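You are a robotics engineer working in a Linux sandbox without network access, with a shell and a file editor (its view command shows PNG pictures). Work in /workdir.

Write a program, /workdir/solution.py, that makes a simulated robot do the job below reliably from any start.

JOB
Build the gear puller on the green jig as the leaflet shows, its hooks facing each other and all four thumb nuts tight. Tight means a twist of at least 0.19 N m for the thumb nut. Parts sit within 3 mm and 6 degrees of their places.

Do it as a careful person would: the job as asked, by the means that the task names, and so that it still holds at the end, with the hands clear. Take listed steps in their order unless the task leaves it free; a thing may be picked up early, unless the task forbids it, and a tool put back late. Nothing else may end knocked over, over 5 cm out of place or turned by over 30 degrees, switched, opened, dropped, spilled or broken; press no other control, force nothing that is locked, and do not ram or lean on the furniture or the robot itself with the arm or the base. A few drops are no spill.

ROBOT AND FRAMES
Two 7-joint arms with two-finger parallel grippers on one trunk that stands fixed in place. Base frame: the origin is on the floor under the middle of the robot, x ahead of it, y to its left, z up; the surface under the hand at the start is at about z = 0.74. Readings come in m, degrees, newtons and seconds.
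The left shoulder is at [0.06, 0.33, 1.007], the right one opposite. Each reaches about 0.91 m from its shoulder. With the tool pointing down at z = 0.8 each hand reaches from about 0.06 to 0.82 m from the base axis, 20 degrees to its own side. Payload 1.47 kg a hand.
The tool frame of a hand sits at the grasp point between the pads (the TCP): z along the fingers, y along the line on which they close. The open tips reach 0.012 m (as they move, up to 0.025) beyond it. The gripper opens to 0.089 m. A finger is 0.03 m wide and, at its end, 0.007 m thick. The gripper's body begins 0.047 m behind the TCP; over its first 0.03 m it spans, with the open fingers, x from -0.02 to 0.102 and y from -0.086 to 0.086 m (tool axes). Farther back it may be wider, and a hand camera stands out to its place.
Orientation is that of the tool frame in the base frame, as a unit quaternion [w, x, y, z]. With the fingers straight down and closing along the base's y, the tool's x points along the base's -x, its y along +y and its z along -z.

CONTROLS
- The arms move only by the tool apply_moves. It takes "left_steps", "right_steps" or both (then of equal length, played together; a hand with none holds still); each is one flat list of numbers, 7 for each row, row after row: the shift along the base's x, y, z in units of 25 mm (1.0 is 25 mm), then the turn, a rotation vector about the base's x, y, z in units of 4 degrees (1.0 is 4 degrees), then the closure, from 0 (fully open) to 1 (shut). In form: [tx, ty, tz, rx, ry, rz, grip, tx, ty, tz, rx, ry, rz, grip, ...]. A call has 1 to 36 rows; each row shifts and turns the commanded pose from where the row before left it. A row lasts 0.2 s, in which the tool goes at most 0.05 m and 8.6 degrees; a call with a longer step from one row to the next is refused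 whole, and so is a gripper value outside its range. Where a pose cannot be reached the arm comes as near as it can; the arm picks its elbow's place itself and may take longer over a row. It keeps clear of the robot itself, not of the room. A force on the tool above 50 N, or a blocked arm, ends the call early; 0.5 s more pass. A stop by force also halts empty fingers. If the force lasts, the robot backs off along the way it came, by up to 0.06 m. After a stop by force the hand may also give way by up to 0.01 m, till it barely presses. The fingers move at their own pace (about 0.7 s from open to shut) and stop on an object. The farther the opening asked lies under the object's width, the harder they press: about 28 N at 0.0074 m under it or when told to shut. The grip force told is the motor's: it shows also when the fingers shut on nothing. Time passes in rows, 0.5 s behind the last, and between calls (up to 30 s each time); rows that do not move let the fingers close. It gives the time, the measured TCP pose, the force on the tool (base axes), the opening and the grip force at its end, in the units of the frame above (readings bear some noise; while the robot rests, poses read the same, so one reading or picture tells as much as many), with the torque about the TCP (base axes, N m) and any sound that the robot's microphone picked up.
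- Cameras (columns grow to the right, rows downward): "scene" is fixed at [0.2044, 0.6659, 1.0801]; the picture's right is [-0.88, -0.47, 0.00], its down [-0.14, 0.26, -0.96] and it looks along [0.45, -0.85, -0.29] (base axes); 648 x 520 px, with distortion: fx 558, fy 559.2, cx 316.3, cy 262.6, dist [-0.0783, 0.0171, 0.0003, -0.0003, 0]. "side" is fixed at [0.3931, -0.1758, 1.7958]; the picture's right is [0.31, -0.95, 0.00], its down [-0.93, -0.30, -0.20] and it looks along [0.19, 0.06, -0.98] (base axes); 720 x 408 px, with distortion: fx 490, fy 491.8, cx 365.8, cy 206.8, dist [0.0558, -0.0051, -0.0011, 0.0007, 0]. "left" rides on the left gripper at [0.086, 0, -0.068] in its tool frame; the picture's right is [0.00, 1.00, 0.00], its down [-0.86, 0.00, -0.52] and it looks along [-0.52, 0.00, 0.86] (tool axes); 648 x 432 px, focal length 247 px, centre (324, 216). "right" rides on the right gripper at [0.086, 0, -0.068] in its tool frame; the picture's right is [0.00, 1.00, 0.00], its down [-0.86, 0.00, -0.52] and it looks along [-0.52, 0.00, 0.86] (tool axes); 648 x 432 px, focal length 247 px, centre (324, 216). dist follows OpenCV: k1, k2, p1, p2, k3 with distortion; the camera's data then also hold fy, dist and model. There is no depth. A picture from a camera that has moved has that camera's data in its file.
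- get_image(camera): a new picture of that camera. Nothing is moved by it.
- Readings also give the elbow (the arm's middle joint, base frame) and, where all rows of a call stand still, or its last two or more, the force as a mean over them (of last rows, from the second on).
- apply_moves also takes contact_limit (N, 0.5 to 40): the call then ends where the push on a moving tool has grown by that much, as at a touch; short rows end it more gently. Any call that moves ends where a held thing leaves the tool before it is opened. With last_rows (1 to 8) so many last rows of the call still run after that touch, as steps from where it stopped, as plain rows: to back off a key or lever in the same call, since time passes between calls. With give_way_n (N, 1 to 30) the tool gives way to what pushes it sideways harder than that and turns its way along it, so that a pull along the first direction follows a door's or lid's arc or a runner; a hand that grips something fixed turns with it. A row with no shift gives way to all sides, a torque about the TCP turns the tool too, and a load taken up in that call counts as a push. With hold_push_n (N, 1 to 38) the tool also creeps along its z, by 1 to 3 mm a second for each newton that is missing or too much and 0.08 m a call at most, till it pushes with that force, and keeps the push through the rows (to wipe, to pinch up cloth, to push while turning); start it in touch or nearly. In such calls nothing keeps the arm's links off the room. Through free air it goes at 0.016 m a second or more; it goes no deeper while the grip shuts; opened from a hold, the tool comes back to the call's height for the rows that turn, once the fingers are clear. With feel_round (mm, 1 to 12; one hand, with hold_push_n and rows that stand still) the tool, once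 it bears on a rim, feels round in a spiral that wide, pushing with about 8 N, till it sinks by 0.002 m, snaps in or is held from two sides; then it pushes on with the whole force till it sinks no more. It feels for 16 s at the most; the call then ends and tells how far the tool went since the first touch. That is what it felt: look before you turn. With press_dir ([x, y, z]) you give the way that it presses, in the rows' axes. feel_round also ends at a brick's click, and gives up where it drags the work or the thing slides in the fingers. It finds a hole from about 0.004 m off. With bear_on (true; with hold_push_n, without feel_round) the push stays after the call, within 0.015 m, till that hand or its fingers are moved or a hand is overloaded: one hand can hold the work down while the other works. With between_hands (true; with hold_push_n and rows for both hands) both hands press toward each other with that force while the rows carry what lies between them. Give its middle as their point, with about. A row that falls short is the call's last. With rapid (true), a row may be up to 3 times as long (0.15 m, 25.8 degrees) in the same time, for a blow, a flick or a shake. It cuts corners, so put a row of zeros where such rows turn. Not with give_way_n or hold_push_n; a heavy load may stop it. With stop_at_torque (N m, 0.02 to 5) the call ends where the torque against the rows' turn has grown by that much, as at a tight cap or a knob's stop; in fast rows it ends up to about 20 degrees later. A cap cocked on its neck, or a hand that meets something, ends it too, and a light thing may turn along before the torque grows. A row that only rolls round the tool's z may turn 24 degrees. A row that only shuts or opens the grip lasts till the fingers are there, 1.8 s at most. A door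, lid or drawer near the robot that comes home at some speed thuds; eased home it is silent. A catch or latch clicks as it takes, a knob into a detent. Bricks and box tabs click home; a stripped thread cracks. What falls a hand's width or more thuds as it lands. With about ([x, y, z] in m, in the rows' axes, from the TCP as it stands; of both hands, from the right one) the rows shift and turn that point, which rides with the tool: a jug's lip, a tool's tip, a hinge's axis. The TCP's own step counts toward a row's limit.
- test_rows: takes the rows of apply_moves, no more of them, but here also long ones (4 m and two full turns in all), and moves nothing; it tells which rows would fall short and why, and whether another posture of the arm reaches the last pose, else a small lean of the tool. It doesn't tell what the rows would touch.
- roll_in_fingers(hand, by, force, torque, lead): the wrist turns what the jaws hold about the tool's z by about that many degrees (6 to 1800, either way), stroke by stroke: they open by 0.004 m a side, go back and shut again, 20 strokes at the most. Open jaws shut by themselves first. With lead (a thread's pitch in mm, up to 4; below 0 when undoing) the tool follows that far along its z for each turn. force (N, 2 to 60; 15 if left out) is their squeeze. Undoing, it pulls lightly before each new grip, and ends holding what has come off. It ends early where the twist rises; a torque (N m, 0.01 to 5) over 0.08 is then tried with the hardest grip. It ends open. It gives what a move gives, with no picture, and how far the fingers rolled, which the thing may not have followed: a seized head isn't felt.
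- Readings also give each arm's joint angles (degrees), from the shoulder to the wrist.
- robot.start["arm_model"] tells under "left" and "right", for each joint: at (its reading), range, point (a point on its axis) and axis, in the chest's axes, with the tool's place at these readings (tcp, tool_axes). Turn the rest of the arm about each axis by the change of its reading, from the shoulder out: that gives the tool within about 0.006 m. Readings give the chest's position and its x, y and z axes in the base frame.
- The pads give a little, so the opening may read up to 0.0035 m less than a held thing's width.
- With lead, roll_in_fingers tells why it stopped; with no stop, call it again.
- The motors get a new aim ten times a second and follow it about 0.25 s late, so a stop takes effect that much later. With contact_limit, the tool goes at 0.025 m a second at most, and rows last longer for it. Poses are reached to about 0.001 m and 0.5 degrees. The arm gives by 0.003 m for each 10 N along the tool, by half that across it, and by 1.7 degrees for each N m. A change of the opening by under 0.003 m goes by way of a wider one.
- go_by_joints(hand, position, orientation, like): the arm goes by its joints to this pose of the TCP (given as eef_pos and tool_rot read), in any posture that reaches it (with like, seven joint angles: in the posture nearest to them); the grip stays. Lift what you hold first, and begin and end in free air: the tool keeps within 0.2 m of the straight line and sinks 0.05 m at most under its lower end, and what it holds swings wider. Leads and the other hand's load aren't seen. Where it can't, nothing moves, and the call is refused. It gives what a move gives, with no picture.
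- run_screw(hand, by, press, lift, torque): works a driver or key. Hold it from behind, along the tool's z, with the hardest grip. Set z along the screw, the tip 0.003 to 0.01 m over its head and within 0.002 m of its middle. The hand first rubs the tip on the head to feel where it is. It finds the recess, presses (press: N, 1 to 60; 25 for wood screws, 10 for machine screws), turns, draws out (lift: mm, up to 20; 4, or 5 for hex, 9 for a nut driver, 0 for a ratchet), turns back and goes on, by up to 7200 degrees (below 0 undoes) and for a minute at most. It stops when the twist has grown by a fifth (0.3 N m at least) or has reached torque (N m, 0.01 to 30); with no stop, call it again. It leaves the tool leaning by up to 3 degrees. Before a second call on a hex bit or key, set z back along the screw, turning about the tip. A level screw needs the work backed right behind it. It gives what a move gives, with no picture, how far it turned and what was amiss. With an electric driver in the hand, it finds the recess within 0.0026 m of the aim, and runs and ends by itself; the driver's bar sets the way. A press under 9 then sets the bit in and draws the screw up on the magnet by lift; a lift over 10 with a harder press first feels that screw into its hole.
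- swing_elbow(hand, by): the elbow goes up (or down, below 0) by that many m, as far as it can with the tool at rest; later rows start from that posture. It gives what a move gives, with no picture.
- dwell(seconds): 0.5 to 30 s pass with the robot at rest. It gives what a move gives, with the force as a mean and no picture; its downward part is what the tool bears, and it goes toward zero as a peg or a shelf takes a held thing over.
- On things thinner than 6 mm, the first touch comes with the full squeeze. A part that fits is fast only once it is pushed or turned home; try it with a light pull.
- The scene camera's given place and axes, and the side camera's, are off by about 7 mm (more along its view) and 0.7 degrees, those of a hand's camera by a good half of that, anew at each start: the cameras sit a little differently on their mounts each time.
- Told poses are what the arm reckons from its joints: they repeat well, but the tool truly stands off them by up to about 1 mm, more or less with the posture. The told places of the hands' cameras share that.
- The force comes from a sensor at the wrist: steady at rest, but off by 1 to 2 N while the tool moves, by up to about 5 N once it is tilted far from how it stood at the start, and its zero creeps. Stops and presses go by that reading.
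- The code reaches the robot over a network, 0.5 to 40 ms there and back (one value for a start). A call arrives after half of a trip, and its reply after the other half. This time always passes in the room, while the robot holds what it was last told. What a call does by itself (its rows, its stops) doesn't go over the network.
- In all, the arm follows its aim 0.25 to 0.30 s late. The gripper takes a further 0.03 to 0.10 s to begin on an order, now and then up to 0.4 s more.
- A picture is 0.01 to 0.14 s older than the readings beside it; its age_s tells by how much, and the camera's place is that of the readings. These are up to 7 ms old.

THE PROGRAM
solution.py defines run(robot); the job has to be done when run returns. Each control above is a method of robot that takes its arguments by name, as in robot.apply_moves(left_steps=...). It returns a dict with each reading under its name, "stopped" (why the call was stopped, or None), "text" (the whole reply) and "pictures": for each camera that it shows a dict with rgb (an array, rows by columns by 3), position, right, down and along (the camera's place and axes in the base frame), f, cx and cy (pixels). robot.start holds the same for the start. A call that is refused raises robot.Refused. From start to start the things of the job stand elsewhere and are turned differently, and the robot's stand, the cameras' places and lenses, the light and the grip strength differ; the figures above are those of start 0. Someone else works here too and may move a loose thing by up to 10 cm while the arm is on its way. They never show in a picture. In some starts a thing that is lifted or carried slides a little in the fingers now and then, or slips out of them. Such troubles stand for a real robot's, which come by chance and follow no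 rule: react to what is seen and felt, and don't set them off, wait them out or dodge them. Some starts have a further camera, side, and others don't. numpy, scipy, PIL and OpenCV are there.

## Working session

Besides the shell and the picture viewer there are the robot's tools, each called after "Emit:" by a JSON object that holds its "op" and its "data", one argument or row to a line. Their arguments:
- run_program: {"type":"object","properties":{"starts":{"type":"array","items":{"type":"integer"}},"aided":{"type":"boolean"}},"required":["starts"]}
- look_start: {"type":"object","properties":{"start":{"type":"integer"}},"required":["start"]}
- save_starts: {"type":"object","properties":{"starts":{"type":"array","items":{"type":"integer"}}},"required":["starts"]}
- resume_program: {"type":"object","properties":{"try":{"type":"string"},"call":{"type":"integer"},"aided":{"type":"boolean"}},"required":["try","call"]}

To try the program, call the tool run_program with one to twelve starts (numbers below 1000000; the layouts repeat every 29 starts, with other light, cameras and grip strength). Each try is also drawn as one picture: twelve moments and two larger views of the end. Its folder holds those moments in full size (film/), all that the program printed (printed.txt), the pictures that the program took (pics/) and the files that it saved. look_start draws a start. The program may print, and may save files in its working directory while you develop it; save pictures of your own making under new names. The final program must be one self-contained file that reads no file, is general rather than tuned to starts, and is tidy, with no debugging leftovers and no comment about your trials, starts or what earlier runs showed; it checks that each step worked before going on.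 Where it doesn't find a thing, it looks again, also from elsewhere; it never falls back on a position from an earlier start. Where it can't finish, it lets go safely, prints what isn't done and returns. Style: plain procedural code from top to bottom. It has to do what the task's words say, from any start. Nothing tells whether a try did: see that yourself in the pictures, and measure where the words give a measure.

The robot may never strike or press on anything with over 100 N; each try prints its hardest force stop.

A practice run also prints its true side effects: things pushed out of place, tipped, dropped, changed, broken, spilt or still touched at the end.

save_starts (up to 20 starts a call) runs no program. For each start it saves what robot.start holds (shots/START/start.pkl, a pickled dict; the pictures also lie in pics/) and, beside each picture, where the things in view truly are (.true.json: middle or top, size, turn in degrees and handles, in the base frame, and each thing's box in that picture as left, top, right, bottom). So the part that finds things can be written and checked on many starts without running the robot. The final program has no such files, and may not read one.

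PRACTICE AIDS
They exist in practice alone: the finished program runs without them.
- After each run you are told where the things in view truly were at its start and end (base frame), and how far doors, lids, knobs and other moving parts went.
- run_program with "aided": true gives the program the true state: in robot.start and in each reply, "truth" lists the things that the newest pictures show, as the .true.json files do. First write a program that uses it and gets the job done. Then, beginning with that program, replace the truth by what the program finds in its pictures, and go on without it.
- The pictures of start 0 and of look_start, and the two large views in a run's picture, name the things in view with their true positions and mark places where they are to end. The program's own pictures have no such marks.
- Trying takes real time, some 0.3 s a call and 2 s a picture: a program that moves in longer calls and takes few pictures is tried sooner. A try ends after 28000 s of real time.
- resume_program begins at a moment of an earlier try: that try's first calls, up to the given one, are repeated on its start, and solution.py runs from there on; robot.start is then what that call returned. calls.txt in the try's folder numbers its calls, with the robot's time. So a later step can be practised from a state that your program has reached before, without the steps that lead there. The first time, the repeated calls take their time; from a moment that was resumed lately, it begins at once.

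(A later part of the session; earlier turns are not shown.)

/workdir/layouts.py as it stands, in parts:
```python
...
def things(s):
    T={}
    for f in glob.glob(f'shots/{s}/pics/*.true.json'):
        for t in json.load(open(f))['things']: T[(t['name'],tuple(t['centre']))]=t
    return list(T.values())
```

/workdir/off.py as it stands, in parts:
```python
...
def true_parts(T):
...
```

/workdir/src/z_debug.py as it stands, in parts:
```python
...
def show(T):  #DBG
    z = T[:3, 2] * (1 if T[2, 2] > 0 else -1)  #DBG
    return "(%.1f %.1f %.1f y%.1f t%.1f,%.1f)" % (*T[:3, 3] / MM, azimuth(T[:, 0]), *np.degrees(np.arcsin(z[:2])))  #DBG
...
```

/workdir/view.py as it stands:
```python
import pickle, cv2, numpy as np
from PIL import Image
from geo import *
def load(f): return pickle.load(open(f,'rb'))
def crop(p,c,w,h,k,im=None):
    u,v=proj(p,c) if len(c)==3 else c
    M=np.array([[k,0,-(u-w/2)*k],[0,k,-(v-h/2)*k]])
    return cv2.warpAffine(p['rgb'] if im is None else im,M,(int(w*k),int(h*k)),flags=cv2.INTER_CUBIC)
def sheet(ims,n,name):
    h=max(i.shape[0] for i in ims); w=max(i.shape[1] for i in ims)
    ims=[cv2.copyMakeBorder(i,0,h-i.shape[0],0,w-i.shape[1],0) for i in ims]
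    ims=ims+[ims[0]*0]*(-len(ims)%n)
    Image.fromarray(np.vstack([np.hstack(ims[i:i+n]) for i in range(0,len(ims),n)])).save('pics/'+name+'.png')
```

```bash
cd /workdir && cat src/f_plan.py src/z_debug.py build.py
```

```text
# ---------------------------------------------------------------- choosing grasps

MAP_CORNER, MAP_SIZE = np.array([0.1, -0.75]), (1000, 1500)
MARGINS = (1, 2, 4)
CAMERA_POINTS = np.array([[x, y, z] for x in (-45, 45, 115) for y in (-35, 35) for z in (-48, -100)]) * MM
SYMMETRY = {"bolt": 60, "nut": 15, "strap": 180}


def box_points(x, y, z, spacing):
    """Points over the faces of a box that is given by its three ranges in mm."""
    axes = [np.linspace(low, high, int(np.ceil(abs(high - low) / spacing)) + 1) for low, high in (x, y, z)]
    points = np.stack(np.meshgrid(*axes), axis=-1).reshape(-1, 3)
    return points[(points == [x[0], y[0], z[0]]).any(axis=1) | (points == [x[1], y[1], z[1]]).any(axis=1)] * MM


@lru_cache(None)
def gripper_points(opening):
    pad, tip = opening / 2 / MM, tip_reach(opening) / MM
    finger = np.vstack([box_points((-15.5, 15.5), (pad, pad + 7), (tip - 36, tip), 7),
                        box_points((-8, 8), (pad + 8, pad + 14.5), (tip - 36, tip - 14), 9),
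                        box_points((-17, 17), (pad, pad + 34), (-50, tip - 44), 18)])
    return np.vstack([finger, finger * [1, -1, 1], box_points((-42, 112), (-45, 45), (-100, -48), 30)])


def relief(job, things):
    """Maps in mm cells of how high things stand, grown sideways by each of the margins."""
    heights = np.full(MAP_SIZE, TABLE - MM, np.float32)
    tops = [apply(thing["pose"], piece) for thing in things for piece in SHAPES[thing["kind"]]["pieces"]]
    for rise in np.arange(0, 0.3, 0.01):
        band = oblong(rise / LEAFLET_SLOPE - 0.012, 0.16, -LEAFLET_WIDTH / 2 - 0.025, LEAFLET_WIDTH / 2 + 0.025)
        tops.append(apply(job["leaflet"], at_height(band, rise + 0.01)))
    for top in sorted(tops, key=lambda corners: corners[:, 2].max()):
        cells = ((top[:, :2] - MAP_CORNER) / MM * 16)[:, ::-1].astype(np.int32)
        cv2.fillConvexPoly(heights, cv2.convexHull(cells), float(top[:, 2].max()), shift=4)
    return [cv2.dilate(heights, cv2.getStructuringElement(cv2.MORPH_ELLIPSE, (2 * m + 1, 2 * m + 1))) for m in MARGINS]


def crowding(maps, tool, points):
    """The cost of how near the points of a tool come to things: 0 with room to spare, infinite in collision."""
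    points = apply(tool, points)
    cells = tuple(np.clip(((points[:, :2] - MAP_CORNER) / MM).round().astype(int), 0, np.array(MAP_SIZE) - 1).T)
    for heights, cost in zip(maps[::-1], (0, 4, 14)):
        if (points[:, 2] > heights[cells]).all():
            return cost
    return np.inf


def grasp_family(site, sides, width, touch, lows, tilts, slides=(0,), leans=(0,), cost=0.0, lasting=None):
    """Grasps round a site of a part (all in mm and degrees, in the part's frame).

    The pads meet the part on the patch touch = (half its length, lowest z, highest z). A low is the height of
    the lowest fingertip; a slide moves the fingers towards the camera's side. A lasting grasp is fit for seating.
    """
    half, bottom, top = touch
    patch = np.array([[x, 0, z] for x in np.linspace(-half, half, 7) for z in np.linspace(bottom, top, 7)])
    tip, grasps = tip_reach(width * MM) / MM, []
    corners = prism(oblong(-15.5, 15.5, -width / 2 - 7, width / 2 + 7), tip, tip)
    for low, tilt, slide, lean in product(lows, tilts, slides, leans):
        tool = pointing(0, tilt, lean)
        tool = shifted(tool, (slide, 0, (bottom + top) / 2))
        tool = shifted(tool, tool[:3, 2] * (low - apply(tool, corners)[:, 2].min()) / tool[2, 2])
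        x, _, z = apply(inverse(tool), patch).T
        covered = ((np.abs(x) < 15) & (z < tip - 0.3) & (z > tip - 36)).mean()
        if covered > 0.12:
            tool[:3, 3] *= MM
            price = cost + 0.25 * tilt + 2.0 * abs(lean) + 0.4 * abs(slide) + 15 * (1 - covered)
            grasps += [{"tool": flat(site[0] * MM, site[1] * MM, 0, side) @ tool, "width": width * MM, "cost": price,
                        "lasting": lean == 0 and (lasting is None or lasting(tilt, slide))} for side in sides]
    return grasps


def leg_grasps():
    return [grasp for x, width, cost in ((-36, 14.5, 0), (-24, 15.5, 4), (-50, 13.5, 4), (-66, 12.5, 8), (-4, 18.6, 10))
            for side in (0, 180)
            for grasp in grasp_family((x, 0), [side], width, (14, 1, 15), (2, 12.6), range(0, 31, 6),
                                      leans=(0, 4, -4, 8, -8), cost=cost + side / 60)]


GRASPS = {
    "bolt": grasp_family((0, 0), range(0, 360, 15), 8, (0, 16, 37), (13,), range(0, 43, 6), (0, 5, -5)),
    "nut": grasp_family((0, 0), range(0, 360, 15), 23, (0, 4.5, 14.5), (3.5, 1.5), range(0, 37, 6), (0, 5, 9, -5, -9),
                        lasting=lambda tilt, slide: tilt <= 6 and slide == 0),
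    "strap": grasp_family((0, 0), (0, 180), 20, (14, 0.7, 3.3), (0.2,), (0, 2, 4))
    + grasp_family((0, 0), (90, 270), 75, (0, 0.7, 3.3), (0.2, -4, -8), range(0, 25, 4), (0, 6), cost=10,
                   lasting=lambda tilt, slide: False),
    "yoke": [grasp for x in (33, -33, -40) for side in (0, 180)
             for grasp in grasp_family((x, 0), [side], 10.4, (14, 7, 9), (1.5,), range(0, 37, 6), leans=(0, 6, -6, 12, -12),
                                       cost=abs(x) - 33 + (0 if (x > 0) == (side > 0) else 5))],
    "left leg": leg_grasps(),
    "right leg": leg_grasps(),
}


def tool_cost(maps, hand, tool, points):
    """The cost of working at this tool pose, from the arm's reach and the room round the fingers."""
    spare, roll = reach(hand, np.array([tool, raised(tool, 0.05)]))
    if spare.min() < 0.002 or np.abs(roll).max() > 162:
        return np.inf
    return crowding(maps, tool, points) + max(0.0, 0.012 - spare.min()) * 300 + abs(roll[0]) / 90


def best_gap(maps, hand, tool, width):
    """The cost of a tool pose with the fingers apart for a part of this width, and the opening that suits it."""
    cost = tool_cost(maps, hand, tool, gripper_points(round(width + 0.012, 4)))
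    if cost < 4:
        return cost, width + 0.012
    return min((cost, width + 0.012), (tool_cost(maps, hand, tool, gripper_points(round(width + 0.005, 4))) + 3, width + 0.005))


def best_seating(maps, hand, kind, seat, held, width):
    """The cheapest of the like ways to put a held part on its seat: cost, the part's pose, opening to let go."""
    ways = []
    for turn in range(0, 360, SYMMETRY.get(kind, 360)):
        place = seat @ flat(0, 0, 0, turn)
        cost, opening = best_gap(maps, hand, place @ inverse(held), width)
        ways.append((cost, turn, place, opening))
    cost, _, place, opening = min(ways, key=lambda way: way[:2])
    return cost, place, opening


def best_grasp(maps, part, prices):
    """The cheapest grasp on a part. The prices, by (hand, number of grasp), tell what comes after each."""
    best, grasps = {"cost": np.inf}, GRASPS[part["kind"]]
    for (hand, number), price in sorted(prices.items(), key=lambda item: item[1]):
        if price >= best["cost"]:
            break
        grasp = grasps[number]
        cost, opening = best_gap(maps, hand, part["pose"] @ grasp["tool"], grasp["width"])
        if price + cost < best["cost"]:
            best = {"cost": price + cost, "hand": hand, "grasp": grasp, "opening": opening, "part": part}
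    return best


def seating_prices(maps, kind, seat):
    """The cost of each grasp by which a hand can seat this kind of part."""
    prices = {}
    for hand, (number, grasp) in product(HANDS, enumerate(GRASPS[kind])):
        if grasp["lasting"]:
            cost = best_seating(maps, hand, kind, seat, inverse(grasp["tool"]), grasp["width"])[0]
            if cost < np.inf:
                prices[hand, number] = cost + grasp["cost"]
    return prices


def plan_fetch(job, parts, prices):
    """Which of the parts to take next and how: straight to its seat if that is good, or else by way of the table."""
    maps, kind = relief(job, everything(job)), parts[0]["kind"]
    resting = {hand: 3 * (length((tool_of(job, hand) - parking(hand))[:3, 3]) < 0.02) for hand in HANDS}
    direct = {key: price + resting[key[0]] for key, price in prices.items()}
    by_table = {(hand, number): grasp["cost"] + 25 + resting[hand]
                for hand, (number, grasp) in product(HANDS, enumerate(GRASPS[kind]))}
    plans = [{**best_grasp(maps, part, offer), "direct": offer is direct} for part in parts for offer in (direct, by_table)]
    return min(plans, key=lambda plan: plan["cost"])


def plan_put_down(job, hold, prices):
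    """A free place on the table where a held part can be left and then taken with a good grasp for its seat."""
    part, hand, jig = hold["part"], hold["hand"], job["jig"]["pose"]
    others = [thing for thing in everything(job) if thing is not part]
    maps, corners = relief(job, others), SHAPES[part["kind"]]["corners"]
    taken = np.vstack([apply(thing["pose"], SHAPES[thing["kind"]]["points"][::5]) for thing in others])[:, :2]
    middle = (corners.max(axis=0) + corners.min(axis=0)) / 2 * [1, 1, 0]
    room = np.linalg.norm(corners[:, :2] - middle[:2], axis=1).max() + 0.03
    spots = [jig[:2, 3] + (x, y) for x in np.arange(-0.26, -0.11, 0.02) for y in np.arange(-0.24, 0.25, 0.02)]
    spots.sort(key=lambda spot: max(0.0, room - np.linalg.norm(taken - spot, axis=1).min()) * 10 + length(spot - jig[:2, 3]))
    best = (np.inf, None, None)
    for rank, (x, y) in enumerate(spots[:60:5]):
        if best[0] < 2 * rank + min(prices.values()) + 4:
            break
        for yaw in range(0, 360, 30):
            place = flat(x, y, TABLE, yaw) @ pose(-middle)
            cost, opening = best_gap(maps, hand, raised(place @ inverse(hold["held"]), hold["overhang"]), hold["width"])
            cost += 2 * rank + length(turn_between(part["pose"], place)) / 90
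            if cost < best[0]:
                cost += best_grasp(maps, {**part, "pose": place}, prices)["cost"]
                best = min(best, (cost, place, opening), key=lambda item: item[0])
    return best[1:]


def everything(job):
    return [job["jig"]] + job["fixtures"] + job["seated"] + job["loose"]


import pickle  #DBG
def fmt(v):  #DBG
    if isinstance(v, (float, np.floating)): return "%.3g" % v  #DBG
    if isinstance(v, np.ndarray): return "[" + " ".join("%.2f" % x if abs(x) < 1 else "%.1f" % x for x in v.ravel()) + "]"  #DBG
    return str(v)  #DBG
def show(T):  #DBG
    z = T[:3, 2] * (1 if T[2, 2] > 0 else -1)  #DBG
    return "(%.1f %.1f %.1f y%.1f t%.1f,%.1f)" % (*T[:3, 3] / MM, azimuth(T[:, 0]), *np.degrees(np.arcsin(z[:2])))  #DBG
def log(job, *words, view=None):  #DBG
    line = "%6.1f #%d " % (job["reading"].get("clock", 0), job.get("shots", 0) - 1) + " ".join(map(fmt, words))  #DBG
    open("log.txt", "a").write(line + "\n")  #DBG
    if view is not None: pickle.dump(("view", job["shots"] - 1, line, view), open("meta.pkl", "ab"))  #DBG
def log_reply(job, hand, what):  #DBG
    r = job["reading"]  #DBG
    extra = {k: v for k, v in r.items() if not k.startswith(("left_", "right_", "chest")) and k not in ("text", "pictures", "clock", "stopped", "truth")}  #DBG
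    log(job, "   .", hand[0], what, show(tool_of(job, hand)), "F", force_on(job, hand), "M", np.array(r[hand + "_moment"]), "op %.1f" % (r[hand + "_opening"] / MM), r[hand + "_finger_force"], r["stopped"] or "", extra or "")  #DBG
def log_picture(job, hand, picture):  #DBG
    job["shots"] = job.get("shots", 0) + 1  #DBG
    pickle.dump(("picture", job["shots"] - 1, hand, {k: picture[k] for k in ("tool", "opening", "mount", "f", "centre")}, job["truth"]), open("meta.pkl", "ab"))  #DBG
import glob, sys
text=''.join(open(f).read() for f in sorted(glob.glob('/workdir/src/*.py')))
if 'final' in sys.argv:
    text='\n'.join(l for l in text.split('\n') if not l.endswith('#DBG')).rstrip('\n')+'\n'
open('/workdir/solution.py','w').write(text); compile(text,'solution.py','exec'); print(len(text.split('\n')),'lines')
```

```bash
cd /workdir && cat src/g_steps.py
```

```text
# ---------------------------------------------------------------- taking stock

NEEDED = {"yoke": 1, "left leg": 1, "right leg": 1, "nut": 4, "strap": 4, "bolt": 4}
LEAST_SCORE = {"yoke": 0.4, "left leg": 0.42, "right leg": 0.42, "nut": 0.48, "strap": 0.42, "bolt": 0.38}


def look_over(job, hand, spots, height=1.02):
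    """Pictures from above each of the spots, with the fingers wide open."""
    set_opening(job, hand, WIDE_OPEN)
    pictures = []
    for x, y in spots:
        tool = pointing(0, 28)
        move(job, hand, shifted(tool, (x, y, height) - apply(tool, MOUNT[:3, 3])), step=0.045)
        pictures.append(take_picture(job, hand))
    return pictures


def survey(job):
    """Looks over the whole table with both hands, and learns how their cameras sit."""
    pictures = []
    for hand in HANDS:
        straighten_arm(job, hand, parking(hand))
    for hand in HANDS:
        spots = [(x, y * SIDE[hand]) for x, y in ((0.42, 0.33), (0.58, 0.33), (0.74, 0.33), (0.74, 0.11), (0.58, 0.11), (0.42, 0.11))]
        own = look_over(job, hand, spots)
        job["mount"][hand], found = camera_mount(own)
        log(job, "mount", hand, found, (inverse(MOUNT) @ job["mount"][hand])[:3, 3] / MM)  #DBG
        for picture in own:
            set_mount(picture, job["mount"][hand])
        pictures += own
        move(job, hand, parking(hand), step=0.045)
    return pictures


def middle_of(thing):
    corners = SHAPES[thing["kind"]]["corners"]
    return apply(thing["pose"], (corners.max(axis=0) + corners.min(axis=0)) / 2)


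def overlaps(thing, other):
    """Whether a good part of a thing lies within the other's outline, seen from above."""
    points = apply(thing["pose"], SHAPES[thing["kind"]]["points"][::7])[:, :2].astype(np.float32)
    hulls = [cv2.convexHull(apply(other["pose"], piece)[:, :2].astype(np.float32)) for piece in SHAPES[other["kind"]]["pieces"]]
    return np.mean([max(cv2.pointPolygonTest(hull, point, True) for hull in hulls) > -MM for point in points]) > 0.3


def add_parts(job, pictures, window, kinds):
    """Adds to the loose parts those that the pictures show, as far as they are still lacking."""
    for kind in kinds:
        floor = RAIL_TOP if kind == "strap" else TABLE
        for thing in search(pictures, window, kind, STANDING[kind], floor, 3 * NEEDED[kind] + 2):
            known = [other for other in everything(job) if other["kind"] != "rest"]
            x, y, _ = apply(inverse(job["leaflet"]), middle_of(thing))
            if (sum(other["kind"] == kind for other in known) < NEEDED[kind] and thing["score"] > LEAST_SCORE[kind]
                    and (x < 0 or abs(y) > LEAFLET_WIDTH / 2) and not any(overlaps(thing, other) for other in known)):
                job["loose"].append(thing)
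                log(job, "found", kind, thing["score"], show(thing["pose"]))  #DBG


def take_stock(job):
    pictures = survey(job)
    job["jig"] = search(pictures, (0.3, 0.9, -0.45, 0.45), "jig", STANDING["jig"], TABLE, 2)[0]
    job["leaflet"] = leaflet_foot(pictures, job["jig"]["pose"])
    log(job, "jig", job["jig"]["score"], show(job["jig"]["pose"]), "leaflet", show(job["leaflet"]))  #DBG
    y = job["jig"]["pose"][1, 3]
    add_parts(job, pictures, (0.25, 0.95, max(y - 0.55, -0.58), y + 0.45), NEEDED)
    straps = np.array([part["pose"][:3, 3] for part in job["loose"] if part["kind"] == "strap"])
    along = np.linalg.svd(straps - straps.mean(axis=0))[2][0]
    job["fixtures"] = [{"kind": "rest", "pose": flat(*straps.mean(axis=0)[:2], TABLE, azimuth(along))}]


# ---------------------------------------------------------------- picking up

def neighbours(job, thing):
    return [(SHAPES[other["kind"]], other["pose"]) for other in everything(job)
            if other is not thing and length(middle_of(other) - middle_of(thing)) < 0.15]


def distance_between(kind, first, second):
    corners = SHAPES[kind]["corners"]
    return np.linalg.norm(apply(first, corners) - apply(second, corners), axis=1).max()


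def check_place(job, picture, part):
    """Fits a loose part anew. Gives how far it is from where it was thought to be, infinite if it isn't there."""
    kind, old = part["kind"], part["pose"]
    tries = [fit_resting([picture], kind, old @ flat(0, 0, 0, more), (7, 4, 2, 1.5), neighbours(job, part))
             for more in ((0, 20, -20) if kind == "bolt" else (0,))]
    place, found = max(tries, key=lambda item: item[1])
    log(job, "check", kind, found, show(place), "was", show(old), view=(kind, place))  #DBG
    if found < 0.36:
        return np.inf
    part["pose"] = place
    return distance_between(kind, old, place)


def fit_held(picture, hold, spread=(2 * MM, 0.5 * MM, 2 * MM, 2, 4, 4), spans=(6, 4, 2, 1.5)):
    """Fits the held part's pose in the tool's frame. Gives it and the share of its edges found."""
    pads = pose((0, 0, tip_reach(hold["width"]) - 0.006))

    def moved(values):
        return pads @ pose(values[:3], values[3:]) @ inverse(pads) @ hold["held"]

    term = (picture, SHAPES[hold["part"]["kind"]], lambda v: inverse(picture["mount"]) @ moved(v), [picture["fingers"]])
    values, found, _ = fit([term], spread, spans)
    return moved(values), found[0]


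def pick(job, plan):
    """Takes a part as planned. Gives the hold, or None if the part wasn't as expected."""
    part, hand, grasp = plan["part"], plan["hand"], plan["grasp"]
    log(job, "PICK", part["kind"], hand, plan["direct"], plan["cost"], show(part["pose"] @ grasp["tool"]), plan["opening"])  #DBG
    set_opening(job, hand, max(plan["opening"], 0.06))
    travel(job, hand, raised(part["pose"] @ grasp["tool"], 0.04))
    off = check_place(job, take_picture(job, hand), part)
    if off == np.inf:
        look_again(job, hand, part)
    if off > 4 * MM:
        return None
    tool = part["pose"] @ grasp["tool"]
    work_fingers(job, hand, plan["opening"])
    stopped = move(job, hand, raised(tool, 0.004), step=0.005, contact_limit=5)
    if not stopped and part["kind"] == "strap":
        move(job, hand, raised(tool, -0.006), step=0.0007, contact_limit=2)
        log(job, "touch", (tool_of(job, hand) - tool)[2, 3] / MM, opening_of(job, hand))  #DBG
        tool[2, 3] = tool_of(job, hand)[2, 3] + 0.001 + 0.0003 * force_on(job, hand)[2] * 0
    if stopped:
        move(job, hand, raised(tool, 0.04))
        return None
    move(job, hand, tool, step=0.003)
    settle(job, hand, tool)
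    work_fingers(job, hand, 0)
    if not grasp["width"] - 5 * MM < opening_of(job, hand) < grasp["width"] + 3 * MM:
        work_fingers(job, hand, plan["opening"])
        move(job, hand, raised(tool, 0.04))
        return None
    picture = take_picture(job, hand)
    check_place(job, picture, part)
    job["loose"] = [other for other in job["loose"] if other is not part]
    hold = {"part": part, "hand": hand, "width": grasp["width"], "held": inverse(picture["tool"]) @ part["pose"]}
    hold["overhang"] = max(0.0, part["pose"][2, 3] + 0.0002 - apply(picture["tool"], gripper_points(hold["width"]))[:, 2].min())
    move(job, hand, raised(tool, 0.045), step=0.012)
    watch_hold(job, hold, take_picture(job, hand))
    return hold


def watch_hold(job, hold, picture):
    held, found = fit_held(picture, hold)
    log(job, "held", found, show(held), "was", show(hold["held"]), opening_of(job, hold["hand"]), view=(hold["part"]["kind"], picture["tool"] @ held))  #DBG


def look_again(job, hand, part):
    """Searches round the place of a part that isn't there."""
    job["loose"] = [other for other in job["loose"] if other is not part]
    x, y, _ = middle_of(part)
    move(job, hand, *crossing(job, hand, parking(hand), 0.89)[:2], step=0.045)
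    pictures = look_over(job, hand, [(min(x, 0.74) + dx, y + dy) for dx, dy in ((0, 0.05), (0, -0.05), (-0.1, 0))])
    add_parts(job, pictures, (x - 0.16, x + 0.16, y - 0.16, y + 0.16), [part["kind"]])


# ---------------------------------------------------------------- putting down

def carry(job, hold, target):
    hand = hold["hand"]
    lowest = apply(target @ hold["held"], SHAPES[hold["part"]["kind"]]["corners"])[:, 2].min()
    return move(job, hand, *crossing(job, hand, target, target[2, 3] - lowest + 0.80), target)


def let_go(job, hold, opening):
    hand = hold["hand"]
    work_fingers(job, hand, opening)
    move(job, hand, raised(tool_of(job, hand), 0.04), step=0.01)


def put_down(job, hold, prices):
    hand, part = hold["hand"], hold["part"]
    place, opening = plan_put_down(job, hold, prices)
    log(job, "PUT DOWN", show(place))  #DBG
    tool = raised(place @ inverse(hold["held"]), hold["overhang"])
    carry(job, hold, raised(tool, 0.03))
    watch_hold(job, hold, take_picture(job, hand))
    move(job, hand, raised(tool, 0.003), step=0.005, contact_limit=5) or move(job, hand, raised(tool, -0.004), step=0.001, contact_limit=2)
    log(job, "touch", (tool_of(job, hand) - tool)[2, 3] / MM)  #DBG
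    let_go(job, hold, opening)
    part["pose"] = place
    job["loose"].append(part)
    check_place(job, take_picture(job, hand), part)


def refit_jig(job, picture, hold):
    """Fits the jig and what is seated on it anew, as this hand sees it from here."""
    jig = job["jig"]["pose"]
    things = [job["jig"]] + job["seated"]
    covers = [(SHAPES[thing["kind"]], picture["view"] @ thing["pose"]) for thing in things]
    in_hand = [picture["fingers"], (SHAPES[hold["part"]["kind"]], inverse(picture["mount"]) @ hold["held"])]

    def change(values):
        return jig @ flat(values[0], values[1], 0, values[2]) @ inverse(jig)

    terms = [(picture, SHAPES[thing["kind"]], lambda v, at=thing["pose"]: picture["view"] @ change(v) @ at,
              in_hand + covers[:number] + covers[number + 1:]) for number, thing in enumerate(things)]
    values, found, _ = fit(terms, (2 * MM, 2 * MM, 0.5))
    for thing in things:
        thing["pose"] = change(values) @ thing["pose"]
    log(job, "jig", found, show(job["jig"]["pose"]), view=[(t["kind"], t["pose"]) for t in things])  #DBG


def seat_part(job, hold, seat, depth):
    hand, part = hold["hand"], hold["part"]
    maps = relief(job, everything(job))
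    cost, place, opening = best_seating(maps, hand, part["kind"], job["jig"]["pose"] @ seat, hold["held"], hold["width"])
    seat = inverse(job["jig"]["pose"]) @ place
    log(job, "SEAT", cost, show(place @ inverse(hold["held"])))  #DBG
    carry(job, hold, raised(place @ inverse(hold["held"]), depth + 0.008))
    picture = take_picture(job, hand)
    watch_hold(job, hold, picture)
    refit_jig(job, picture, hold)
    tool = job["jig"]["pose"] @ seat @ inverse(hold["held"])
    move(job, hand, raised(tool, depth + 0.003), step=0.003)
    settle(job, hand, raised(tool, depth + 0.003))
    take_picture(job, hand)  #DBG
    move(job, hand, raised(tool, -0.004), step=0.0015, contact_limit=4)
    log(job, "down", (tool_of(job, hand) - tool)[:3, 3] / MM)  #DBG
    if part["kind"] == "nut":
        take_picture(job, hand)  #DBG
        for _ in range(3):
            job["reading"] = job["robot"].roll_in_fingers(hand=hand, by=1500, torque=0.26, lead=THREAD_PITCH)
            log_reply(job, hand, "roll")  #DBG
            log(job, job["reading"]["text"])  #DBG
            log(job, "down", (tool_of(job, hand) - tool)[:3, 3] / MM)  #DBG
            if (tool_of(job, hand) - tool)[2, 3] < 1.0 * MM:
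                break
        opening = max(opening, opening_of(job, hand))
    elif (tool_of(job, hand) - tool)[2, 3] > 2 * MM:
        take_picture(job, hand)  #DBG
        send(job, hand, still(3), hold_push_n=8, feel_round=3, press_dir=[0, 0, -1])
        log(job, job["reading"]["text"])  #DBG
        move(job, hand, raised(tool_of(job, hand), tool[2, 3] - tool_of(job, hand)[2, 3] - 0.004), step=0.0015, contact_limit=4)
        log(job, "down", (tool_of(job, hand) - tool)[:3, 3] / MM)  #DBG
    let_go(job, hold, opening)
    part["pose"] = job["jig"]["pose"] @ seat
    job["seated"].append(part)
    take_picture(job, hand)
    log(job, "seated", view=(part["kind"], part["pose"]))  #DBG


# ---------------------------------------------------------------- the job

def leaflet_steps():
    """The leaflet's steps in order: the kind of part, its seat on the jig, and how deep it sinks to get there."""
    def seat(point, side, z, yaw=0.0):
        return flat(point[0] * MM, side * point[1] * MM, z * MM, yaw)

    def straps(z):
        return [("strap", seat((FAR_POCKET + NEAR_POCKET) / 2, side, z, side * azimuth(FAR_POCKET - NEAR_POCKET)), (tips - z) * MM)
                for side in (1, -1)]

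    tips, stack = BOLT_LENGTH - BOLT_HEAD, 2 * STRAP_THICK + LEG_THICK
    pockets = list(product((FAR_POCKET, NEAR_POCKET), (1, -1)))
    return ([("bolt", seat(point, side, -BOLT_HEAD, 30), BOLT_HEAD * MM) for point, side in pockets]
            + straps(0)
            + [("yoke", seat(FAR_POCKET, 0, STRAP_THICK), (tips - STRAP_THICK) * MM)]
            + [(hand + " leg", seat(NEAR_POCKET, side, STRAP_THICK, -1.8 * side), (tips - STRAP_THICK) * MM) for hand, side in SIDE.items()]
            + straps(STRAP_THICK + LEG_THICK)
            + [("nut", seat(point, side, stack), (tips - stack) * MM) for point, side in pockets])


def do_step(job, kind, seat, depth):
    for _ in range(8):
        prices = seating_prices(relief(job, everything(job)), kind, job["jig"]["pose"] @ seat)
        parts = [part for part in job["loose"] if part["kind"] == kind]
        if not parts:
            return False
        plan = plan_fetch(job, parts, prices)
        if plan["cost"] == np.inf:
            return False
        hold = pick(job, plan)
        if hold and plan["direct"]:
            seat_part(job, hold, seat, depth)
            return True
        if hold:
            put_down(job, hold, prices)
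    return False


def run(robot):
    job = {"robot": robot, "reading": robot.start, "grip": dict.fromkeys(HANDS, 0.0), "mount": dict.fromkeys(HANDS, MOUNT),
           "fixtures": [], "seated": [], "loose": []}
    take_stock(job)
    for kind, seat, depth in leaflet_steps():
        if not do_step(job, kind, seat, depth):
            print("Not done:", kind)
            break
    for hand in HANDS:
        park(job, hand)
```

```bash
cd /workdir && cat logv.sh look.py off.py plansim.py layouts.py; ls runs/006_start1 runs/006_start22; grep -v '   \. ' runs/006_start1/log.txt | cut -c1-170 | tail -50
```

```text
#!/bin/bash
# logv.sh RUN from to [all]
awk -v a=$2 -v b=$3 '/^ *[0-9]+\.[0-9] #/ && $1>=a && $1<=b' runs/$1/log.txt | { [ -z "$4" ] && grep -v '    \. ' || cat; } | sed 's/ t-\?0.0,-\?0.0//g' | cut -c1-${W:-200}
# look.py RUN ids... : tiles with logged overlays ; rN = raw crop; fN = full picture
exec(open('off.py').read())
get,views=load_run(sys.argv[1]); ims=[]; size=320
for a in sys.argv[2:]:
    if a[0]=='f': ims.append(cv2.putText((255*(get(int(a[1:]))['rgb']/255.)**.75).astype(np.uint8),a,(2,14),0,.5,(255,0,0),1)); continue
    if a[0]=='r': ims.append(tile(get(int(a[1:])),[],a,size,170)); continue
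    lo,hi=(list(map(int,a.split('-')))*2)[:2] if '-' not in a else map(int,a.split('-'))
    for i,line,items in views:
        if lo<=i<=hi: ims.append(tile(get(i),items,' '.join(line.split()[1:5])[:30],size))
sheet(ims,min(len(ims),6 if ims[0].shape[1]<400 else 3),'m')
import glob, pickle, time, json, sys
for f in sorted(glob.glob('/workdir/src/*.py')): exec(compile(open(f).read(),f,'exec'))
from view import load, sheet
from layouts import things
np.set_printoptions(precision=2,suppress=True,linewidth=170)
def oldpic(f):
    p=load(f); eef=np.eye(4); eef[:3,:3]=p['R']; eef[:3,3]=p['tcp']
    return dict(rgb=p['rgb'],smooth=cv2.GaussianBlur(p['rgb'].astype(np.float32),(0,0),0.6),f=247.1,centre=np.array([p['cx'],p['cy']])-.5,tool=eef,opening=p['opening'],truth=p['truth'],hand=p['hand'])
def oldsurvey(s):
    out=[]
    for h in ('left','right'):
        P=[oldpic('runs/005_start%d/sv_%s%d.pkl'%(s,h,i)) for i in range(6)]
        m,f=camera_mount(P)
        for p in P: set_mount(p,m)
        out+=P
    return out
def overlay(pic,items,c=None,w=648,h=432,k=2,g=.7):
    "items: (shape, frame in camera, blockers)"
    u,v=(324,216) if c is None else c
    M=np.array([[k,0,-(u-w/2)*k],[0,k,-(v-h/2)*k]])
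    im=cv2.warpAffine((255*(pic['rgb']/255.)**g).astype(np.uint8),M,(int(w*k),int(h*k)),flags=cv2.INTER_CUBIC)
    for shape,frame,bl in items:
        sh=visible_edges(pic,shape,frame,bl)
        for q in to_pixels(pic,apply(frame,shape['points'][sh]))*k+M[:,2]:
            cv2.circle(im,(int(q[0]*16),int(q[1]*16)),14,(255,0,255),-1,cv2.LINE_AA,4)
    return im
NAMES={'puller bolt':'bolt','thumb nut':'nut','link strap':'strap','red puller yoke':'yoke'}
def true_parts(T):
    out=[]
    for t in T:
        k=NAMES.get(t['name']); x,y,_=t['centre']; z=t['foot_top_z'][0]
        if t['name']=='puller leg':
            hook=1 if t['tilt']<90 else -1
            out.append(('right leg' if hook>0 else 'left leg',flat(x,y,z,t['yaw']+90*hook)@flat(.0437,-.005*hook,0)))
        elif k: out.append((k,flat(x,y,z,t['yaw']+(90 if k=='yoke' else 0))))
    return out
def load_run(name):
    "pictures (list) and views (list of (index, line, items))"
    d='runs/'+name+'/'; files=[f for f in sorted(glob.glob(d+'pics/*.png'),key=lambda f:int(f.split('/')[-1].split('_')[0])) if not f.split('/')[-1].startswith('000')]
    metas,views=[],[]
    with open(d+'meta.pkl','rb') as f:
        while True:
            try: r=pickle.load(f)
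            except EOFError: break
            if r[0]=='picture': metas.append(r)
            else: views.append((r[1],r[2],r[3] if isinstance(r[3],list) else [r[3]]))
    last={m[2]:m[3]['mount'] for m in metas}
    def get(i):
        _,_,hand,p,truth=metas[i]; p=dict(p); rgb=cv2.imread(files[i])[...,::-1].copy()
        p.update(rgb=rgb,smooth=cv2.GaussianBlur(rgb.astype(np.float32),(0,0),.6),truth=truth,hand=hand)
        set_mount(p,last[hand] if p['mount'] is MOUNT or np.allclose(p['mount'],MOUNT) else p['mount']); return p
    get.count=len(metas)
    return get,views
def tile(p,items,text,size=300,span=None,g=.7):
    fr=[(SHAPES[k],p['view']@T,[p['fingers']]) for k,T in items]
    if fr:
        c=np.vstack([to_pixels(p,apply(f,s['corners'])) for s,f,_ in fr]).clip((0,0),(648,432)); w=span or max(70,(c.max(0)-c.min(0)).max()*1.25); c=(c.max(0)+c.min(0))/2
    else: c=np.array([324,240]); w=span or 260
    im=overlay(p,fr,c,w,w,size/w,g); im=cv2.resize(im,(size,size))
    cv2.putText(im,text,(2,14),0,.5,(0,0,0),3); cv2.putText(im,text,(2,14),0,.5,(255,255,0),1); return im
exec(open('off.py').read())
def log(*a,**k): pass
JIGS=pickle.load(open('jigs.pkl','rb'))
def fake(s):
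    T=things(s); jig=flat(*JIGS[s],JIG_TOP)
    job={'reading':{},'jig':{'kind':'jig','pose':jig},'seated':[],'leaflet':flat(jig[0,3]+.245,jig[1,3],TABLE),'loose':[{'kind':k,'pose':p} for k,p in true_parts(T)]}
    for h in HANDS: job['reading'][h+'_eef_pos']=parking(h)[:3,3]; job['reading'][h+'_tool_rot']=[0,1,0,0]
    far=max([middle_of(p)[0]+.035 for p in job['loose'] if abs(p['pose'][1,3]-jig[1,3])<.24]+[0]); job['leaflet'][0,3]=max(far,job['leaflet'][0,3])
    st=np.array([p['pose'][:3,3] for p in job['loose'] if p['kind']=='strap'])
    job['fixtures']=[{'kind':'rest','pose':flat(*st.mean(0)[:2],TABLE,azimuth(np.linalg.svd(st-st.mean(0))[2][0]))}]
    return job
def tl(T): return '%d'%round(np.degrees(np.arccos(-T[2,2])))
for s in map(int,sys.argv[1:]):
    job=fake(s); out=[]; t0=time.time()
    for kind,seat,depth in leaflet_steps():
        txt=kind.split()[-1][0]
        for _ in range(3):
            prices=seating_prices(relief(job,everything(job)),kind,job['jig']['pose']@seat)
            if not prices: txt+='NOSEAT'; break
            plan=plan_fetch(job,[p for p in job['loose'] if p['kind']==kind],prices)
            if plan['cost']==np.inf: txt+='NOPICK'; break
            part=plan['part']; g=plan['grasp']; job['loose']=[p for p in job['loose'] if p is not part]
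            txt+='%s%s/%d'%(plan['hand'][0].upper(),tl(g['tool']),plan['cost'])
            if plan['direct']: part['pose']=job['jig']['pose']@seat; job['seated'].append(part); break
            hold=dict(part=part,hand=plan['hand'],width=g['width'],held=inverse(g['tool']),overhang=max(0,.0002-apply(g['tool'],gripper_points(g['width']))[:,2].min()))
            place,_=plan_put_down(job,hold,prices); txt+='>'
            if place is None: txt+='NOSPOT'; break
            part['pose']=place; job['loose'].append(part)
        out.append(txt)
    print(s,'%.0fs'%(time.time()-t0),*out,flush=True)
import pickle, json, glob, numpy as np
def things(s):
    T={}
    for f in glob.glob(f'shots/{s}/pics/*.true.json'):
        for t in json.load(open(f))['things']: T[(t['name'],tuple(t['centre']))]=t
    return list(T.values())
runs/006_start1:
calls.txt
film
film.png
log.txt
meta.pkl
pics
printed.txt
solution.py

runs/006_start22:
calls.txt
film
film.png
log.txt
meta.pkl
pics
printed.txt
solution.py
right_mean force: [0.09, 0.12, -0.07]
right_moment: [0.02, -0.01, 0.01]
right_opening: 0.0889
right_finger_force: 0.1
right_joint angles: [13.8, -32.7, -33.3, 127.6, -17.4, 81.1, 17.8]
right_elbow: [-0.0509, -0.3869, 1.2772]
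left joints allow a turn about the tool's z of: [230.0, -190.0]
the left tool went since the first touch: [0.0002, 0.0003, -0.0045]
chest position: [-0.0004, 0.0, 1.007]
chest axes: [[1.0, 0.0, 0.0003], [0.0, 1.0, 0.0], [-0.0003, 0.0, 1.0]]
 182.1 #37 down [-0.28 -0.06 -0.60]
 184.6 #38 seated
 184.6 #38 PICK strap left True 0.953 (677.4 252.2 780.2 y75.9 t-0.0,0.0) 0.032
 191.7 #39 check strap 0.678 (677.3 252.7 755.0 y75.7 t0.0,0.0) was (677.4 252.2 755.0 y75.9 t0.0,0.0)
 197.2 #39 touch 0.409 0.0317
 200.4 #40 check strap 0.445 (676.9 252.4 755.0 y75.8 t0.0,0.0) was (677.3 252.7 755.0 y75.7 t0.0,0.0)
 201.8 #41 held 0.533 (0.2 -0.0 25.2 y0.3 t-0.2,0.1) was (-0.2 -0.0 26.4 y0.2 t0.0,0.2) 0.0194
 201.8 #41 SEAT 0.0331 (615.2 28.3 778.4 y-25.6 t-0.1,-0.2)
 206.0 #42 held 0.573 (0.3 0.2 25.3 y-0.2 t-0.4,-0.0) was (-0.2 -0.0 26.4 y0.2 t0.0,0.2) 0.0194
 206.0 #42 jig [0.52 0.20 0.34 0.00 0.49] (575.3 -15.8 752.0 y-0.1 t0.0,0.0)
 213.3 #43 down [0.28 -0.51 0.30]
 215.8 #44 seated
 215.8 #44 PICK strap left True 1.64 (626.7 263.2 780.2 y79.8 t-0.0,0.0) 0.032
 221.4 #45 check strap 0.647 (626.3 263.6 755.0 y79.7 t0.0,0.0) was (626.7 263.2 755.0 y79.8 t0.0,0.0)
 227.1 #45 touch 0.209 0.0317
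 231.9 #46 check strap 0.432 (625.8 263.5 755.0 y79.3 t0.0,0.0) was (626.3 263.6 755.0 y79.7 t0.0,0.0)
 233.3 #47 held 0.499 (-0.5 0.0 25.1 y0.1 t0.1,-0.3) was (-0.8 -0.1 26.4 y0.1 t0.1,-0.1) 0.0202
 233.3 #47 SEAT 0.677 (615.8 -59.6 778.4 y25.9 t0.0,0.1)
 236.9 #48 held 0.558 (-1.0 0.0 25.8 y-0.1 t-0.7,0.2) was (-0.8 -0.1 26.4 y0.1 t0.1,-0.1) 0.0202
 236.9 #48 jig [0.51 0.61 0.14 0.29 0.00 0.52] (575.0 -15.5 752.0 y0.2 t0.0,0.0)
 247.3 #49 down [0.23 -1.1 0.50]
 249.8 #50 seated
 249.8 #50 PICK yoke left True 1.96 (346.9 -0.2 766.4 y95.3 t-0.0,-0.0) 0.0224
 255.4 #51 check yoke 0.538 (344.2 33.9 740.0 y95.1 t0.0,0.0) was (343.9 32.7 740.0 y95.3 t0.0,0.0)
 263.6 #52 check yoke 0.369 (344.1 34.0 740.0 y95.8 t0.0,0.0) was (344.2 33.9 740.0 y95.1 t0.0,0.0)
 265.0 #53 held 0.498 (33.7 0.1 25.5 y-0.1 t0.4,-0.0) was (33.4 0.2 25.9 y-0.2 t0.3,0.0) 0.0115
 265.0 #53 SEAT 0.358 (606.2 -15.1 782.1 y-0.0 t0.3,-0.0)
 270.3 #54 held 0.529 (33.8 -0.0 25.5 y-0.1 t1.1,0.5) was (33.4 0.2 25.9 y-0.2 t0.3,0.0) 0.0115
 270.3 #54 jig [0.55 0.12 0.44 0.13 0.36 0.61 0.37] (575.1 -15.8 752.0 y0.0 t0.0,0.0)
 280.0 #55 down [0.25 0.01 0.60]
 282.5 #56 seated
 282.5 #56 PICK left leg right True 5.73 (632.1 -174.7 767.0 y1.5 t-0.0,0.0) 0.0265
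 293.3 #57 check left leg 0.501 (668.5 -173.5 740.0 y1.1 t0.0,0.0) was (668.1 -173.7 740.0 y1.5 t0.0,0.0)
 298.6 #58 check left leg 0.409 (668.2 -173.4 740.0 y1.2 t0.0,0.0) was (668.5 -173.5 740.0 y1.1 t0.0,0.0)
 300.0 #59 held 0.534 (35.7 -0.1 26.8 y-0.0 t0.2,-1.0) was (35.9 -0.1 27.1 y-0.1 t0.1,0.0) 0.0158
 300.0 #59 SEAT 0.431 (554.3 41.2 783.2 y-1.9 t0.1,-0.0)
 303.2 #60 held 0.464 (35.7 -0.0 26.8 y-0.3 t0.3,0.4) was (35.9 -0.1 27.1 y-0.1 t0.1,0.0) 0.0158
 303.2 #60 jig [0.44 0.36 0.41 0.24 0.58 0.50 0.06 0.38] (574.4 -14.6 752.0 y0.2 t0.0,0.0)
 313.8 #61 down [0.48 0.09 0.30]
 316.4 #62 seated
```

```bash
cd /workdir && tail -30 runs/006_start22/log.txt | cut -c1-200
```

```text
 319.4 #61    . r rows 5  (554.1 -8.8 824.4 y-1.5 t-0.1,-0.2) F [-0.10 0.00 -0.60] M [-0.01 0.00 0.01] op 26.0 0  {"right joints allow a turn about the tool's z of": [170.0, -240.0]}
 319.4 #62 seated
 319.4 #62 PICK right leg right True 8.1 (647.2 -432.7 767.0 y-165.4 t0.0,-0.0) 0.0275
 325.0 #62    . r rows 25  (646.8 -432.7 889.1 y-165.5 t0.1,-0.5) F [0.20 -0.10 -0.90] M [0.02 0.02 0.01] op 60.0 0  {"right joints allow a turn about the tool's z of": [50.0, -340.0]}
 326.4 #62    . r joints (647.3 -431.8 890.6 y-165.5 t0.0,-0.1) F [0.10 0.10 -0.70] M [-0.01 0.03 0.00] op 60.0 0.1  
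 327.7 #62    . r rows 3  (646.7 -434.1 806.4 y-165.5 t0.2,0.3) F [0.10 0.00 -0.70] M [0.00 0.04 0.01] op 60.0 0.1  {"right joints allow a turn about the tool's z of": [50.0, -360.0]}
 327.7 #63 check right leg 0.549 (623.9 -438.2 740.0 y-165.5 t0.0,0.0) was (624.0 -438.7 740.0 y-165.4 t0.0,0.0)
 328.7 #63    . r rows 1  (646.8 -434.0 806.5 y-165.5 t0.2,0.3) F [0.30 -0.10 -0.40] M [0.00 0.05 0.00] op 27.1 0  {"right joints allow a turn about the tool's z of": [50.0, -360.0]}
 330.9 #63    . r rows 8 {'contact_limit': 5} (646.9 -432.2 771.3 y-165.5 t-0.4,0.1) F [0.10 -0.10 -0.50] M [0.00 0.03 0.01] op 27.1 0.1  {"right joints allow a turn about the tool's z of": [50.0, -36
 331.8 #63    . r rows 2  (647.1 -431.9 767.0 y-165.5 t0.3,-0.2) F [0.10 0.00 -0.20] M [-0.01 0.03 0.01] op 27.1 0.1  {"right joints allow a turn about the tool's z of": [50.0, -360.0]}
 332.9 #63    . r rows 1  (647.1 -431.9 767.1 y-165.5 t0.3,-0.2) F [0.40 -0.10 -0.40] M [-0.01 -0.01 0.00] op 18.4 27.6  {"right joints allow a turn about the tool's z of": [50.0, -360.0]}
 332.9 #64 check right leg 0.452 (624.3 -437.7 740.0 y-165.8 t0.0,0.0) was (623.9 -438.2 740.0 y-165.5 t0.0,0.0)
 334.5 #64    . r rows 4  (646.6 -432.1 812.0 y-165.2 t-0.1,0.1) F [-0.10 0.10 -2.4] M [-0.03 0.03 0.00] op 18.4 28  {"right joints allow a turn about the tool's z of": [50.0, -360.0]}
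 334.5 #65 held 0.492 (22.8 -0.3 28.0 y0.2 t-0.4,-0.7) was (23.4 -0.1 27.2 y0.3 t-0.2,-0.3) 0.0184
 334.5 #65 SEAT 0.225 (566.9 -121.9 783.1 y2.2 t-0.2,0.2)
 340.5 #65    . r rows 27  (567.1 -121.8 820.6 y1.9 t-0.5,0.3) F [0.20 0.00 -2.5] M [0.00 0.00 0.01] op 18.4 28.7  {"right joints allow a turn about the tool's z of": [190.0, -230.0]}
 340.5 #66 held 0.519 (23.5 -0.3 27.1 y0.1 t-0.0,-0.4) was (23.4 -0.1 27.2 y0.3 t-0.2,-0.3) 0.0184
 340.5 #66 jig [0.61 0.13 0.31 0.53 0.46 0.14 0.65 0.35 0.56] (575.1 -64.9 752.0 y0.1 t0.0,0.0)
 341.6 #66    . r rows 2  (566.2 -122.1 816.1 y2.4 t-0.1,0.6) F [0.20 0.10 -2.4] M [-0.01 0.01 0.01] op 18.4 27.7  {"right joints allow a turn about the tool's z of": [190.0, -230.0]}
 342.3 #66    . r rows 1  (567.1 -121.7 816.6 y2.4 t-0.0,0.1) F [0.10 -0.10 -2.4] M [0.01 -0.02 0.00] op 18.4 27.5  {"right joints allow a turn about the tool's z of": [190.0, -230.0]}
 343.1 #66    . r rows 1  (567.1 -121.8 815.7 y2.4 t-0.0,0.1) F [0.00 -0.10 -2.3] M [0.01 -0.03 0.00] op 18.4 27.5  {"right joints allow a turn about the tool's z of": [190.0, -230.0]}
 343.8 #66    . r rows 1  (566.6 -122.0 816.1 y1.9 t-0.5,-0.1) F [0.00 -0.20 -2.3] M [0.02 -0.03 0.00] op 18.4 28.4  {"right joints allow a turn about the tool's z of": [190.0, -230.0]}
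 344.6 #66    . r rows 1  (567.0 -121.5 816.4 y2.3 t-0.5,0.6) F [0.10 0.40 -2.2] M [-0.06 -0.04 0.01] op 18.4 28.3  {"right joints allow a turn about the tool's z of": [190.0, -230.0]}
 350.2 #67    . r rows 25 {'contact_limit': 4} (566.6 -120.8 783.5 y2.4 t-0.4,0.6) F [0.30 0.30 -2.0] M [0.00 0.05 -0.01] op 18.4 27.2 stopped in row 25 (right hand): the force on the tool changed by 
 350.2 #67 down [-0.11 0.96 0.40]
 351.1 #67    . r rows 1  (566.7 -120.9 783.6 y2.4 t-0.1,0.1) F [0.20 0.00 -0.20] M [-0.01 0.04 0.01] op 27.6 0.1  {"right joints allow a turn about the tool's z of": [190.0, -230.0]}
 352.7 #67    . r rows 5  (566.5 -121.4 823.6 y2.4 t-0.2,0.1) F [0.10 0.10 -0.70] M [-0.02 0.03 0.00] op 27.6 0  {"right joints allow a turn about the tool's z of": [160.0, -230.0]}
 352.7 #68 seated
 352.7 #68 PICK strap left True 3.7 (551.8 229.4 780.2 y-68.1 t0.0,0.0) 0.032
 356.2 #68    . r rows 14  (359.1 -500.5 1049.6 y-30.0 t0.2,-0.1) F [0.40 -0.30 -0.40] M [0.02 0.06 0.00] op 27.6 0.1  {"right joints allow a turn about the tool's z of": [250.0, -250.0]}
```

```bash
cd /workdir && grep -E 'found|mount|leaflet' runs/006_start1/log.txt | cut -c1-150; python3 -c "
exec(open('off.py').read())
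for k,p in true_parts(things(1)): print(k,show(p))
"; cat runs/006_start1/printed.txt | head; python3 - <<'E'
import json,glob
for f in glob.glob('/workdir/shots/1/pics/*scene.true.json'):
    d=json.load(open(f)); print(d.keys())
    for t in d['things']: print({k:v for k,v in t.items() if k!='box'})
E
```

```text
  18.7 #5 mount right 0.88 [-2.9 -0.87 3.3]
  31.6 #11 mount left 0.948 [-1.4 -2.4 7.1]
  34.9 #11 jig 0.609 (574.2 -14.4 752.0 y0.2 t0.0,0.0) leaflet (834.2 -42.9 740.0 y-2.0 t0.0,0.0)
  34.9 #11 found yoke 0.596 (343.9 32.7 740.0 y95.3 t0.0,0.0)
  34.9 #11 found left leg 0.583 (668.1 -173.7 740.0 y1.5 t0.0,0.0)
  34.9 #11 found nut 0.649 (712.3 -229.3 740.0 y0.2 t0.0,0.0)
  34.9 #11 found nut 0.622 (710.2 -359.2 740.0 y-0.6 t0.0,0.0)
  34.9 #11 found nut 0.583 (670.7 -115.5 740.0 y0.5 t0.0,0.0)
  34.9 #11 found nut 0.523 (784.7 -150.8 740.0 y0.0 t0.0,0.0)
  34.9 #11 found strap 0.591 (626.7 263.2 755.0 y79.8 t0.0,0.0)
  34.9 #11 found strap 0.555 (677.4 252.2 755.0 y75.9 t0.0,0.0)
  34.9 #11 found strap 0.551 (779.3 230.4 755.0 y77.7 t0.0,0.0)
  34.9 #11 found strap 0.538 (728.3 241.3 755.0 y80.5 t0.0,0.0)
  34.9 #11 found bolt 0.648 (867.1 287.6 740.0 y-1.8 t0.0,0.0)
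  34.9 #11 found bolt 0.499 (630.2 155.2 740.0 y35.0 t0.0,0.0)
  34.9 #11 found bolt 0.486 (654.5 81.3 740.0 y48.6 t0.0,0.0)
  34.9 #11 found bolt 0.472 (363.7 179.4 740.0 y17.8 t0.0,0.0)
bolt (866.0 289.0 740.0 y-180.0 t0.0,-0.0)
bolt (655.0 83.0 740.0 y-73.0 t0.0,0.0)
bolt (363.0 181.0 740.0 y160.0 t0.0,0.0)
bolt (630.0 156.0 740.0 y-29.0 t0.0,0.0)
strap (626.0 264.0 755.0 y-100.0 t0.0,-0.0)
strap (677.0 253.0 755.0 y-104.0 t0.0,-0.0)
strap (727.0 243.0 755.0 y-99.0 t0.0,-0.0)
strap (778.0 232.0 755.0 y-102.0 t0.0,-0.0)
yoke (344.0 34.0 740.0 y96.0 t0.0,0.0)
left leg (668.6 -174.2 740.0 y1.0 t0.0,0.0)
right leg (734.7 -45.8 740.0 y-97.0 t0.0,0.0)
nut (710.0 -360.0 740.0 y-100.0 t0.0,-0.0)
nut (671.0 -116.0 740.0 y-8.0 t0.0,0.0)
nut (713.0 -230.0 740.0 y100.0 t0.0,0.0)
nut (785.0 -152.0 740.0 y11.0 t0.0,0.0)
Not done: right leg
dict_keys(['time_s', 'things'])
{'name': 'puller bolt', 'centre': [0.866, 0.289, 0.76], 'size': [0.015, 0.013, 0.039], 'yaw': -180.0, 'tilt': 0, 'foot_top_z': [0.74, 0.779]}
{'name': 'puller bolt', 'centre': [0.655, 0.083, 0.76], 'size': [0.015, 0.013, 0.039], 'yaw': -73.0, 'tilt': 0, 'foot_top_z': [0.74, 0.779]}
{'name': 'puller bolt', 'centre': [0.363, 0.181, 0.76], 'size': [0.015, 0.013, 0.039], 'yaw': 160.0, 'tilt': 0, 'foot_top_z': [0.74, 0.779]}
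{'name': 'puller bolt', 'centre': [0.63, 0.156, 0.76], 'size': [0.015, 0.013, 0.039], 'yaw': -29.0, 'tilt': 0, 'foot_top_z': [0.74, 0.779]}
{'name': 'link strap', 'centre': [0.626, 0.264, 0.757], 'size': [0.075, 0.02, 0.004], 'yaw': -100.0, 'tilt': 0, 'foot_top_z': [0.755, 0.759]}
{'name': 'link strap', 'centre': [0.677, 0.253, 0.757], 'size': [0.075, 0.02, 0.004], 'yaw': -104.0, 'tilt': 0, 'foot_top_z': [0.755, 0.759]}
{'name': 'link strap', 'centre': [0.727, 0.243, 0.757], 'size': [0.075, 0.02, 0.004], 'yaw': -99.0, 'tilt': 0, 'foot_top_z': [0.755, 0.759]}
{'name': 'link strap', 'centre': [0.778, 0.232, 0.757], 'size': [0.075, 0.02, 0.004], 'yaw': -102.0, 'tilt': 0, 'foot_top_z': [0.755, 0.759]}
{'name': 'red puller yoke', 'centre': [0.344, 0.034, 0.748], 'size': [0.084, 0.134, 0.016], 'yaw': 6.0, 'tilt': 0, 'foot_top_z': [0.74, 0.756]}
{'name': 'puller leg', 'centre': [0.625, -0.18, 0.748], 'size': [0.029, 0.106, 0.016], 'yaw': 91.0, 'tilt': 180, 'foot_top_z': [0.74, 0.756]}
{'name': 'puller leg', 'centre': [0.745, -0.003, 0.748], 'size': [0.029, 0.106, 0.016], 'yaw': 173.0, 'tilt': 0, 'foot_top_z': [0.74, 0.756]}
{'name': 'thumb nut', 'centre': [0.71, -0.36, 0.748], 'size': [0.024, 0.024, 0.015], 'yaw': -100.0, 'tilt': 0, 'foot_top_z': [0.74, 0.755]}
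{'name': 'thumb nut', 'centre': [0.671, -0.116, 0.748], 'size': [0.024, 0.024, 0.015], 'yaw': -8.0, 'tilt': 0, 'foot_top_z': [0.74, 0.755]}
{'name': 'thumb nut', 'centre': [0.713, -0.23, 0.748], 'size': [0.024, 0.024, 0.015], 'yaw': 100.0, 'tilt': 0, 'foot_top_z': [0.74, 0.755]}
{'name': 'thumb nut', 'centre': [0.785, -0.152, 0.747], 'size': [0.024, 0.024, 0.015], 'yaw': 11.0, 'tilt': 0, 'foot_top_z': [0.74, 0.755]}
{'name': 'brass ferrule', 'centre': [0.568, 0.395, 0.747], 'size': [0.02, 0.02, 0.014], 'yaw': -90.0, 'tilt': 0, 'foot_top_z': [0.74, 0.754]}
```

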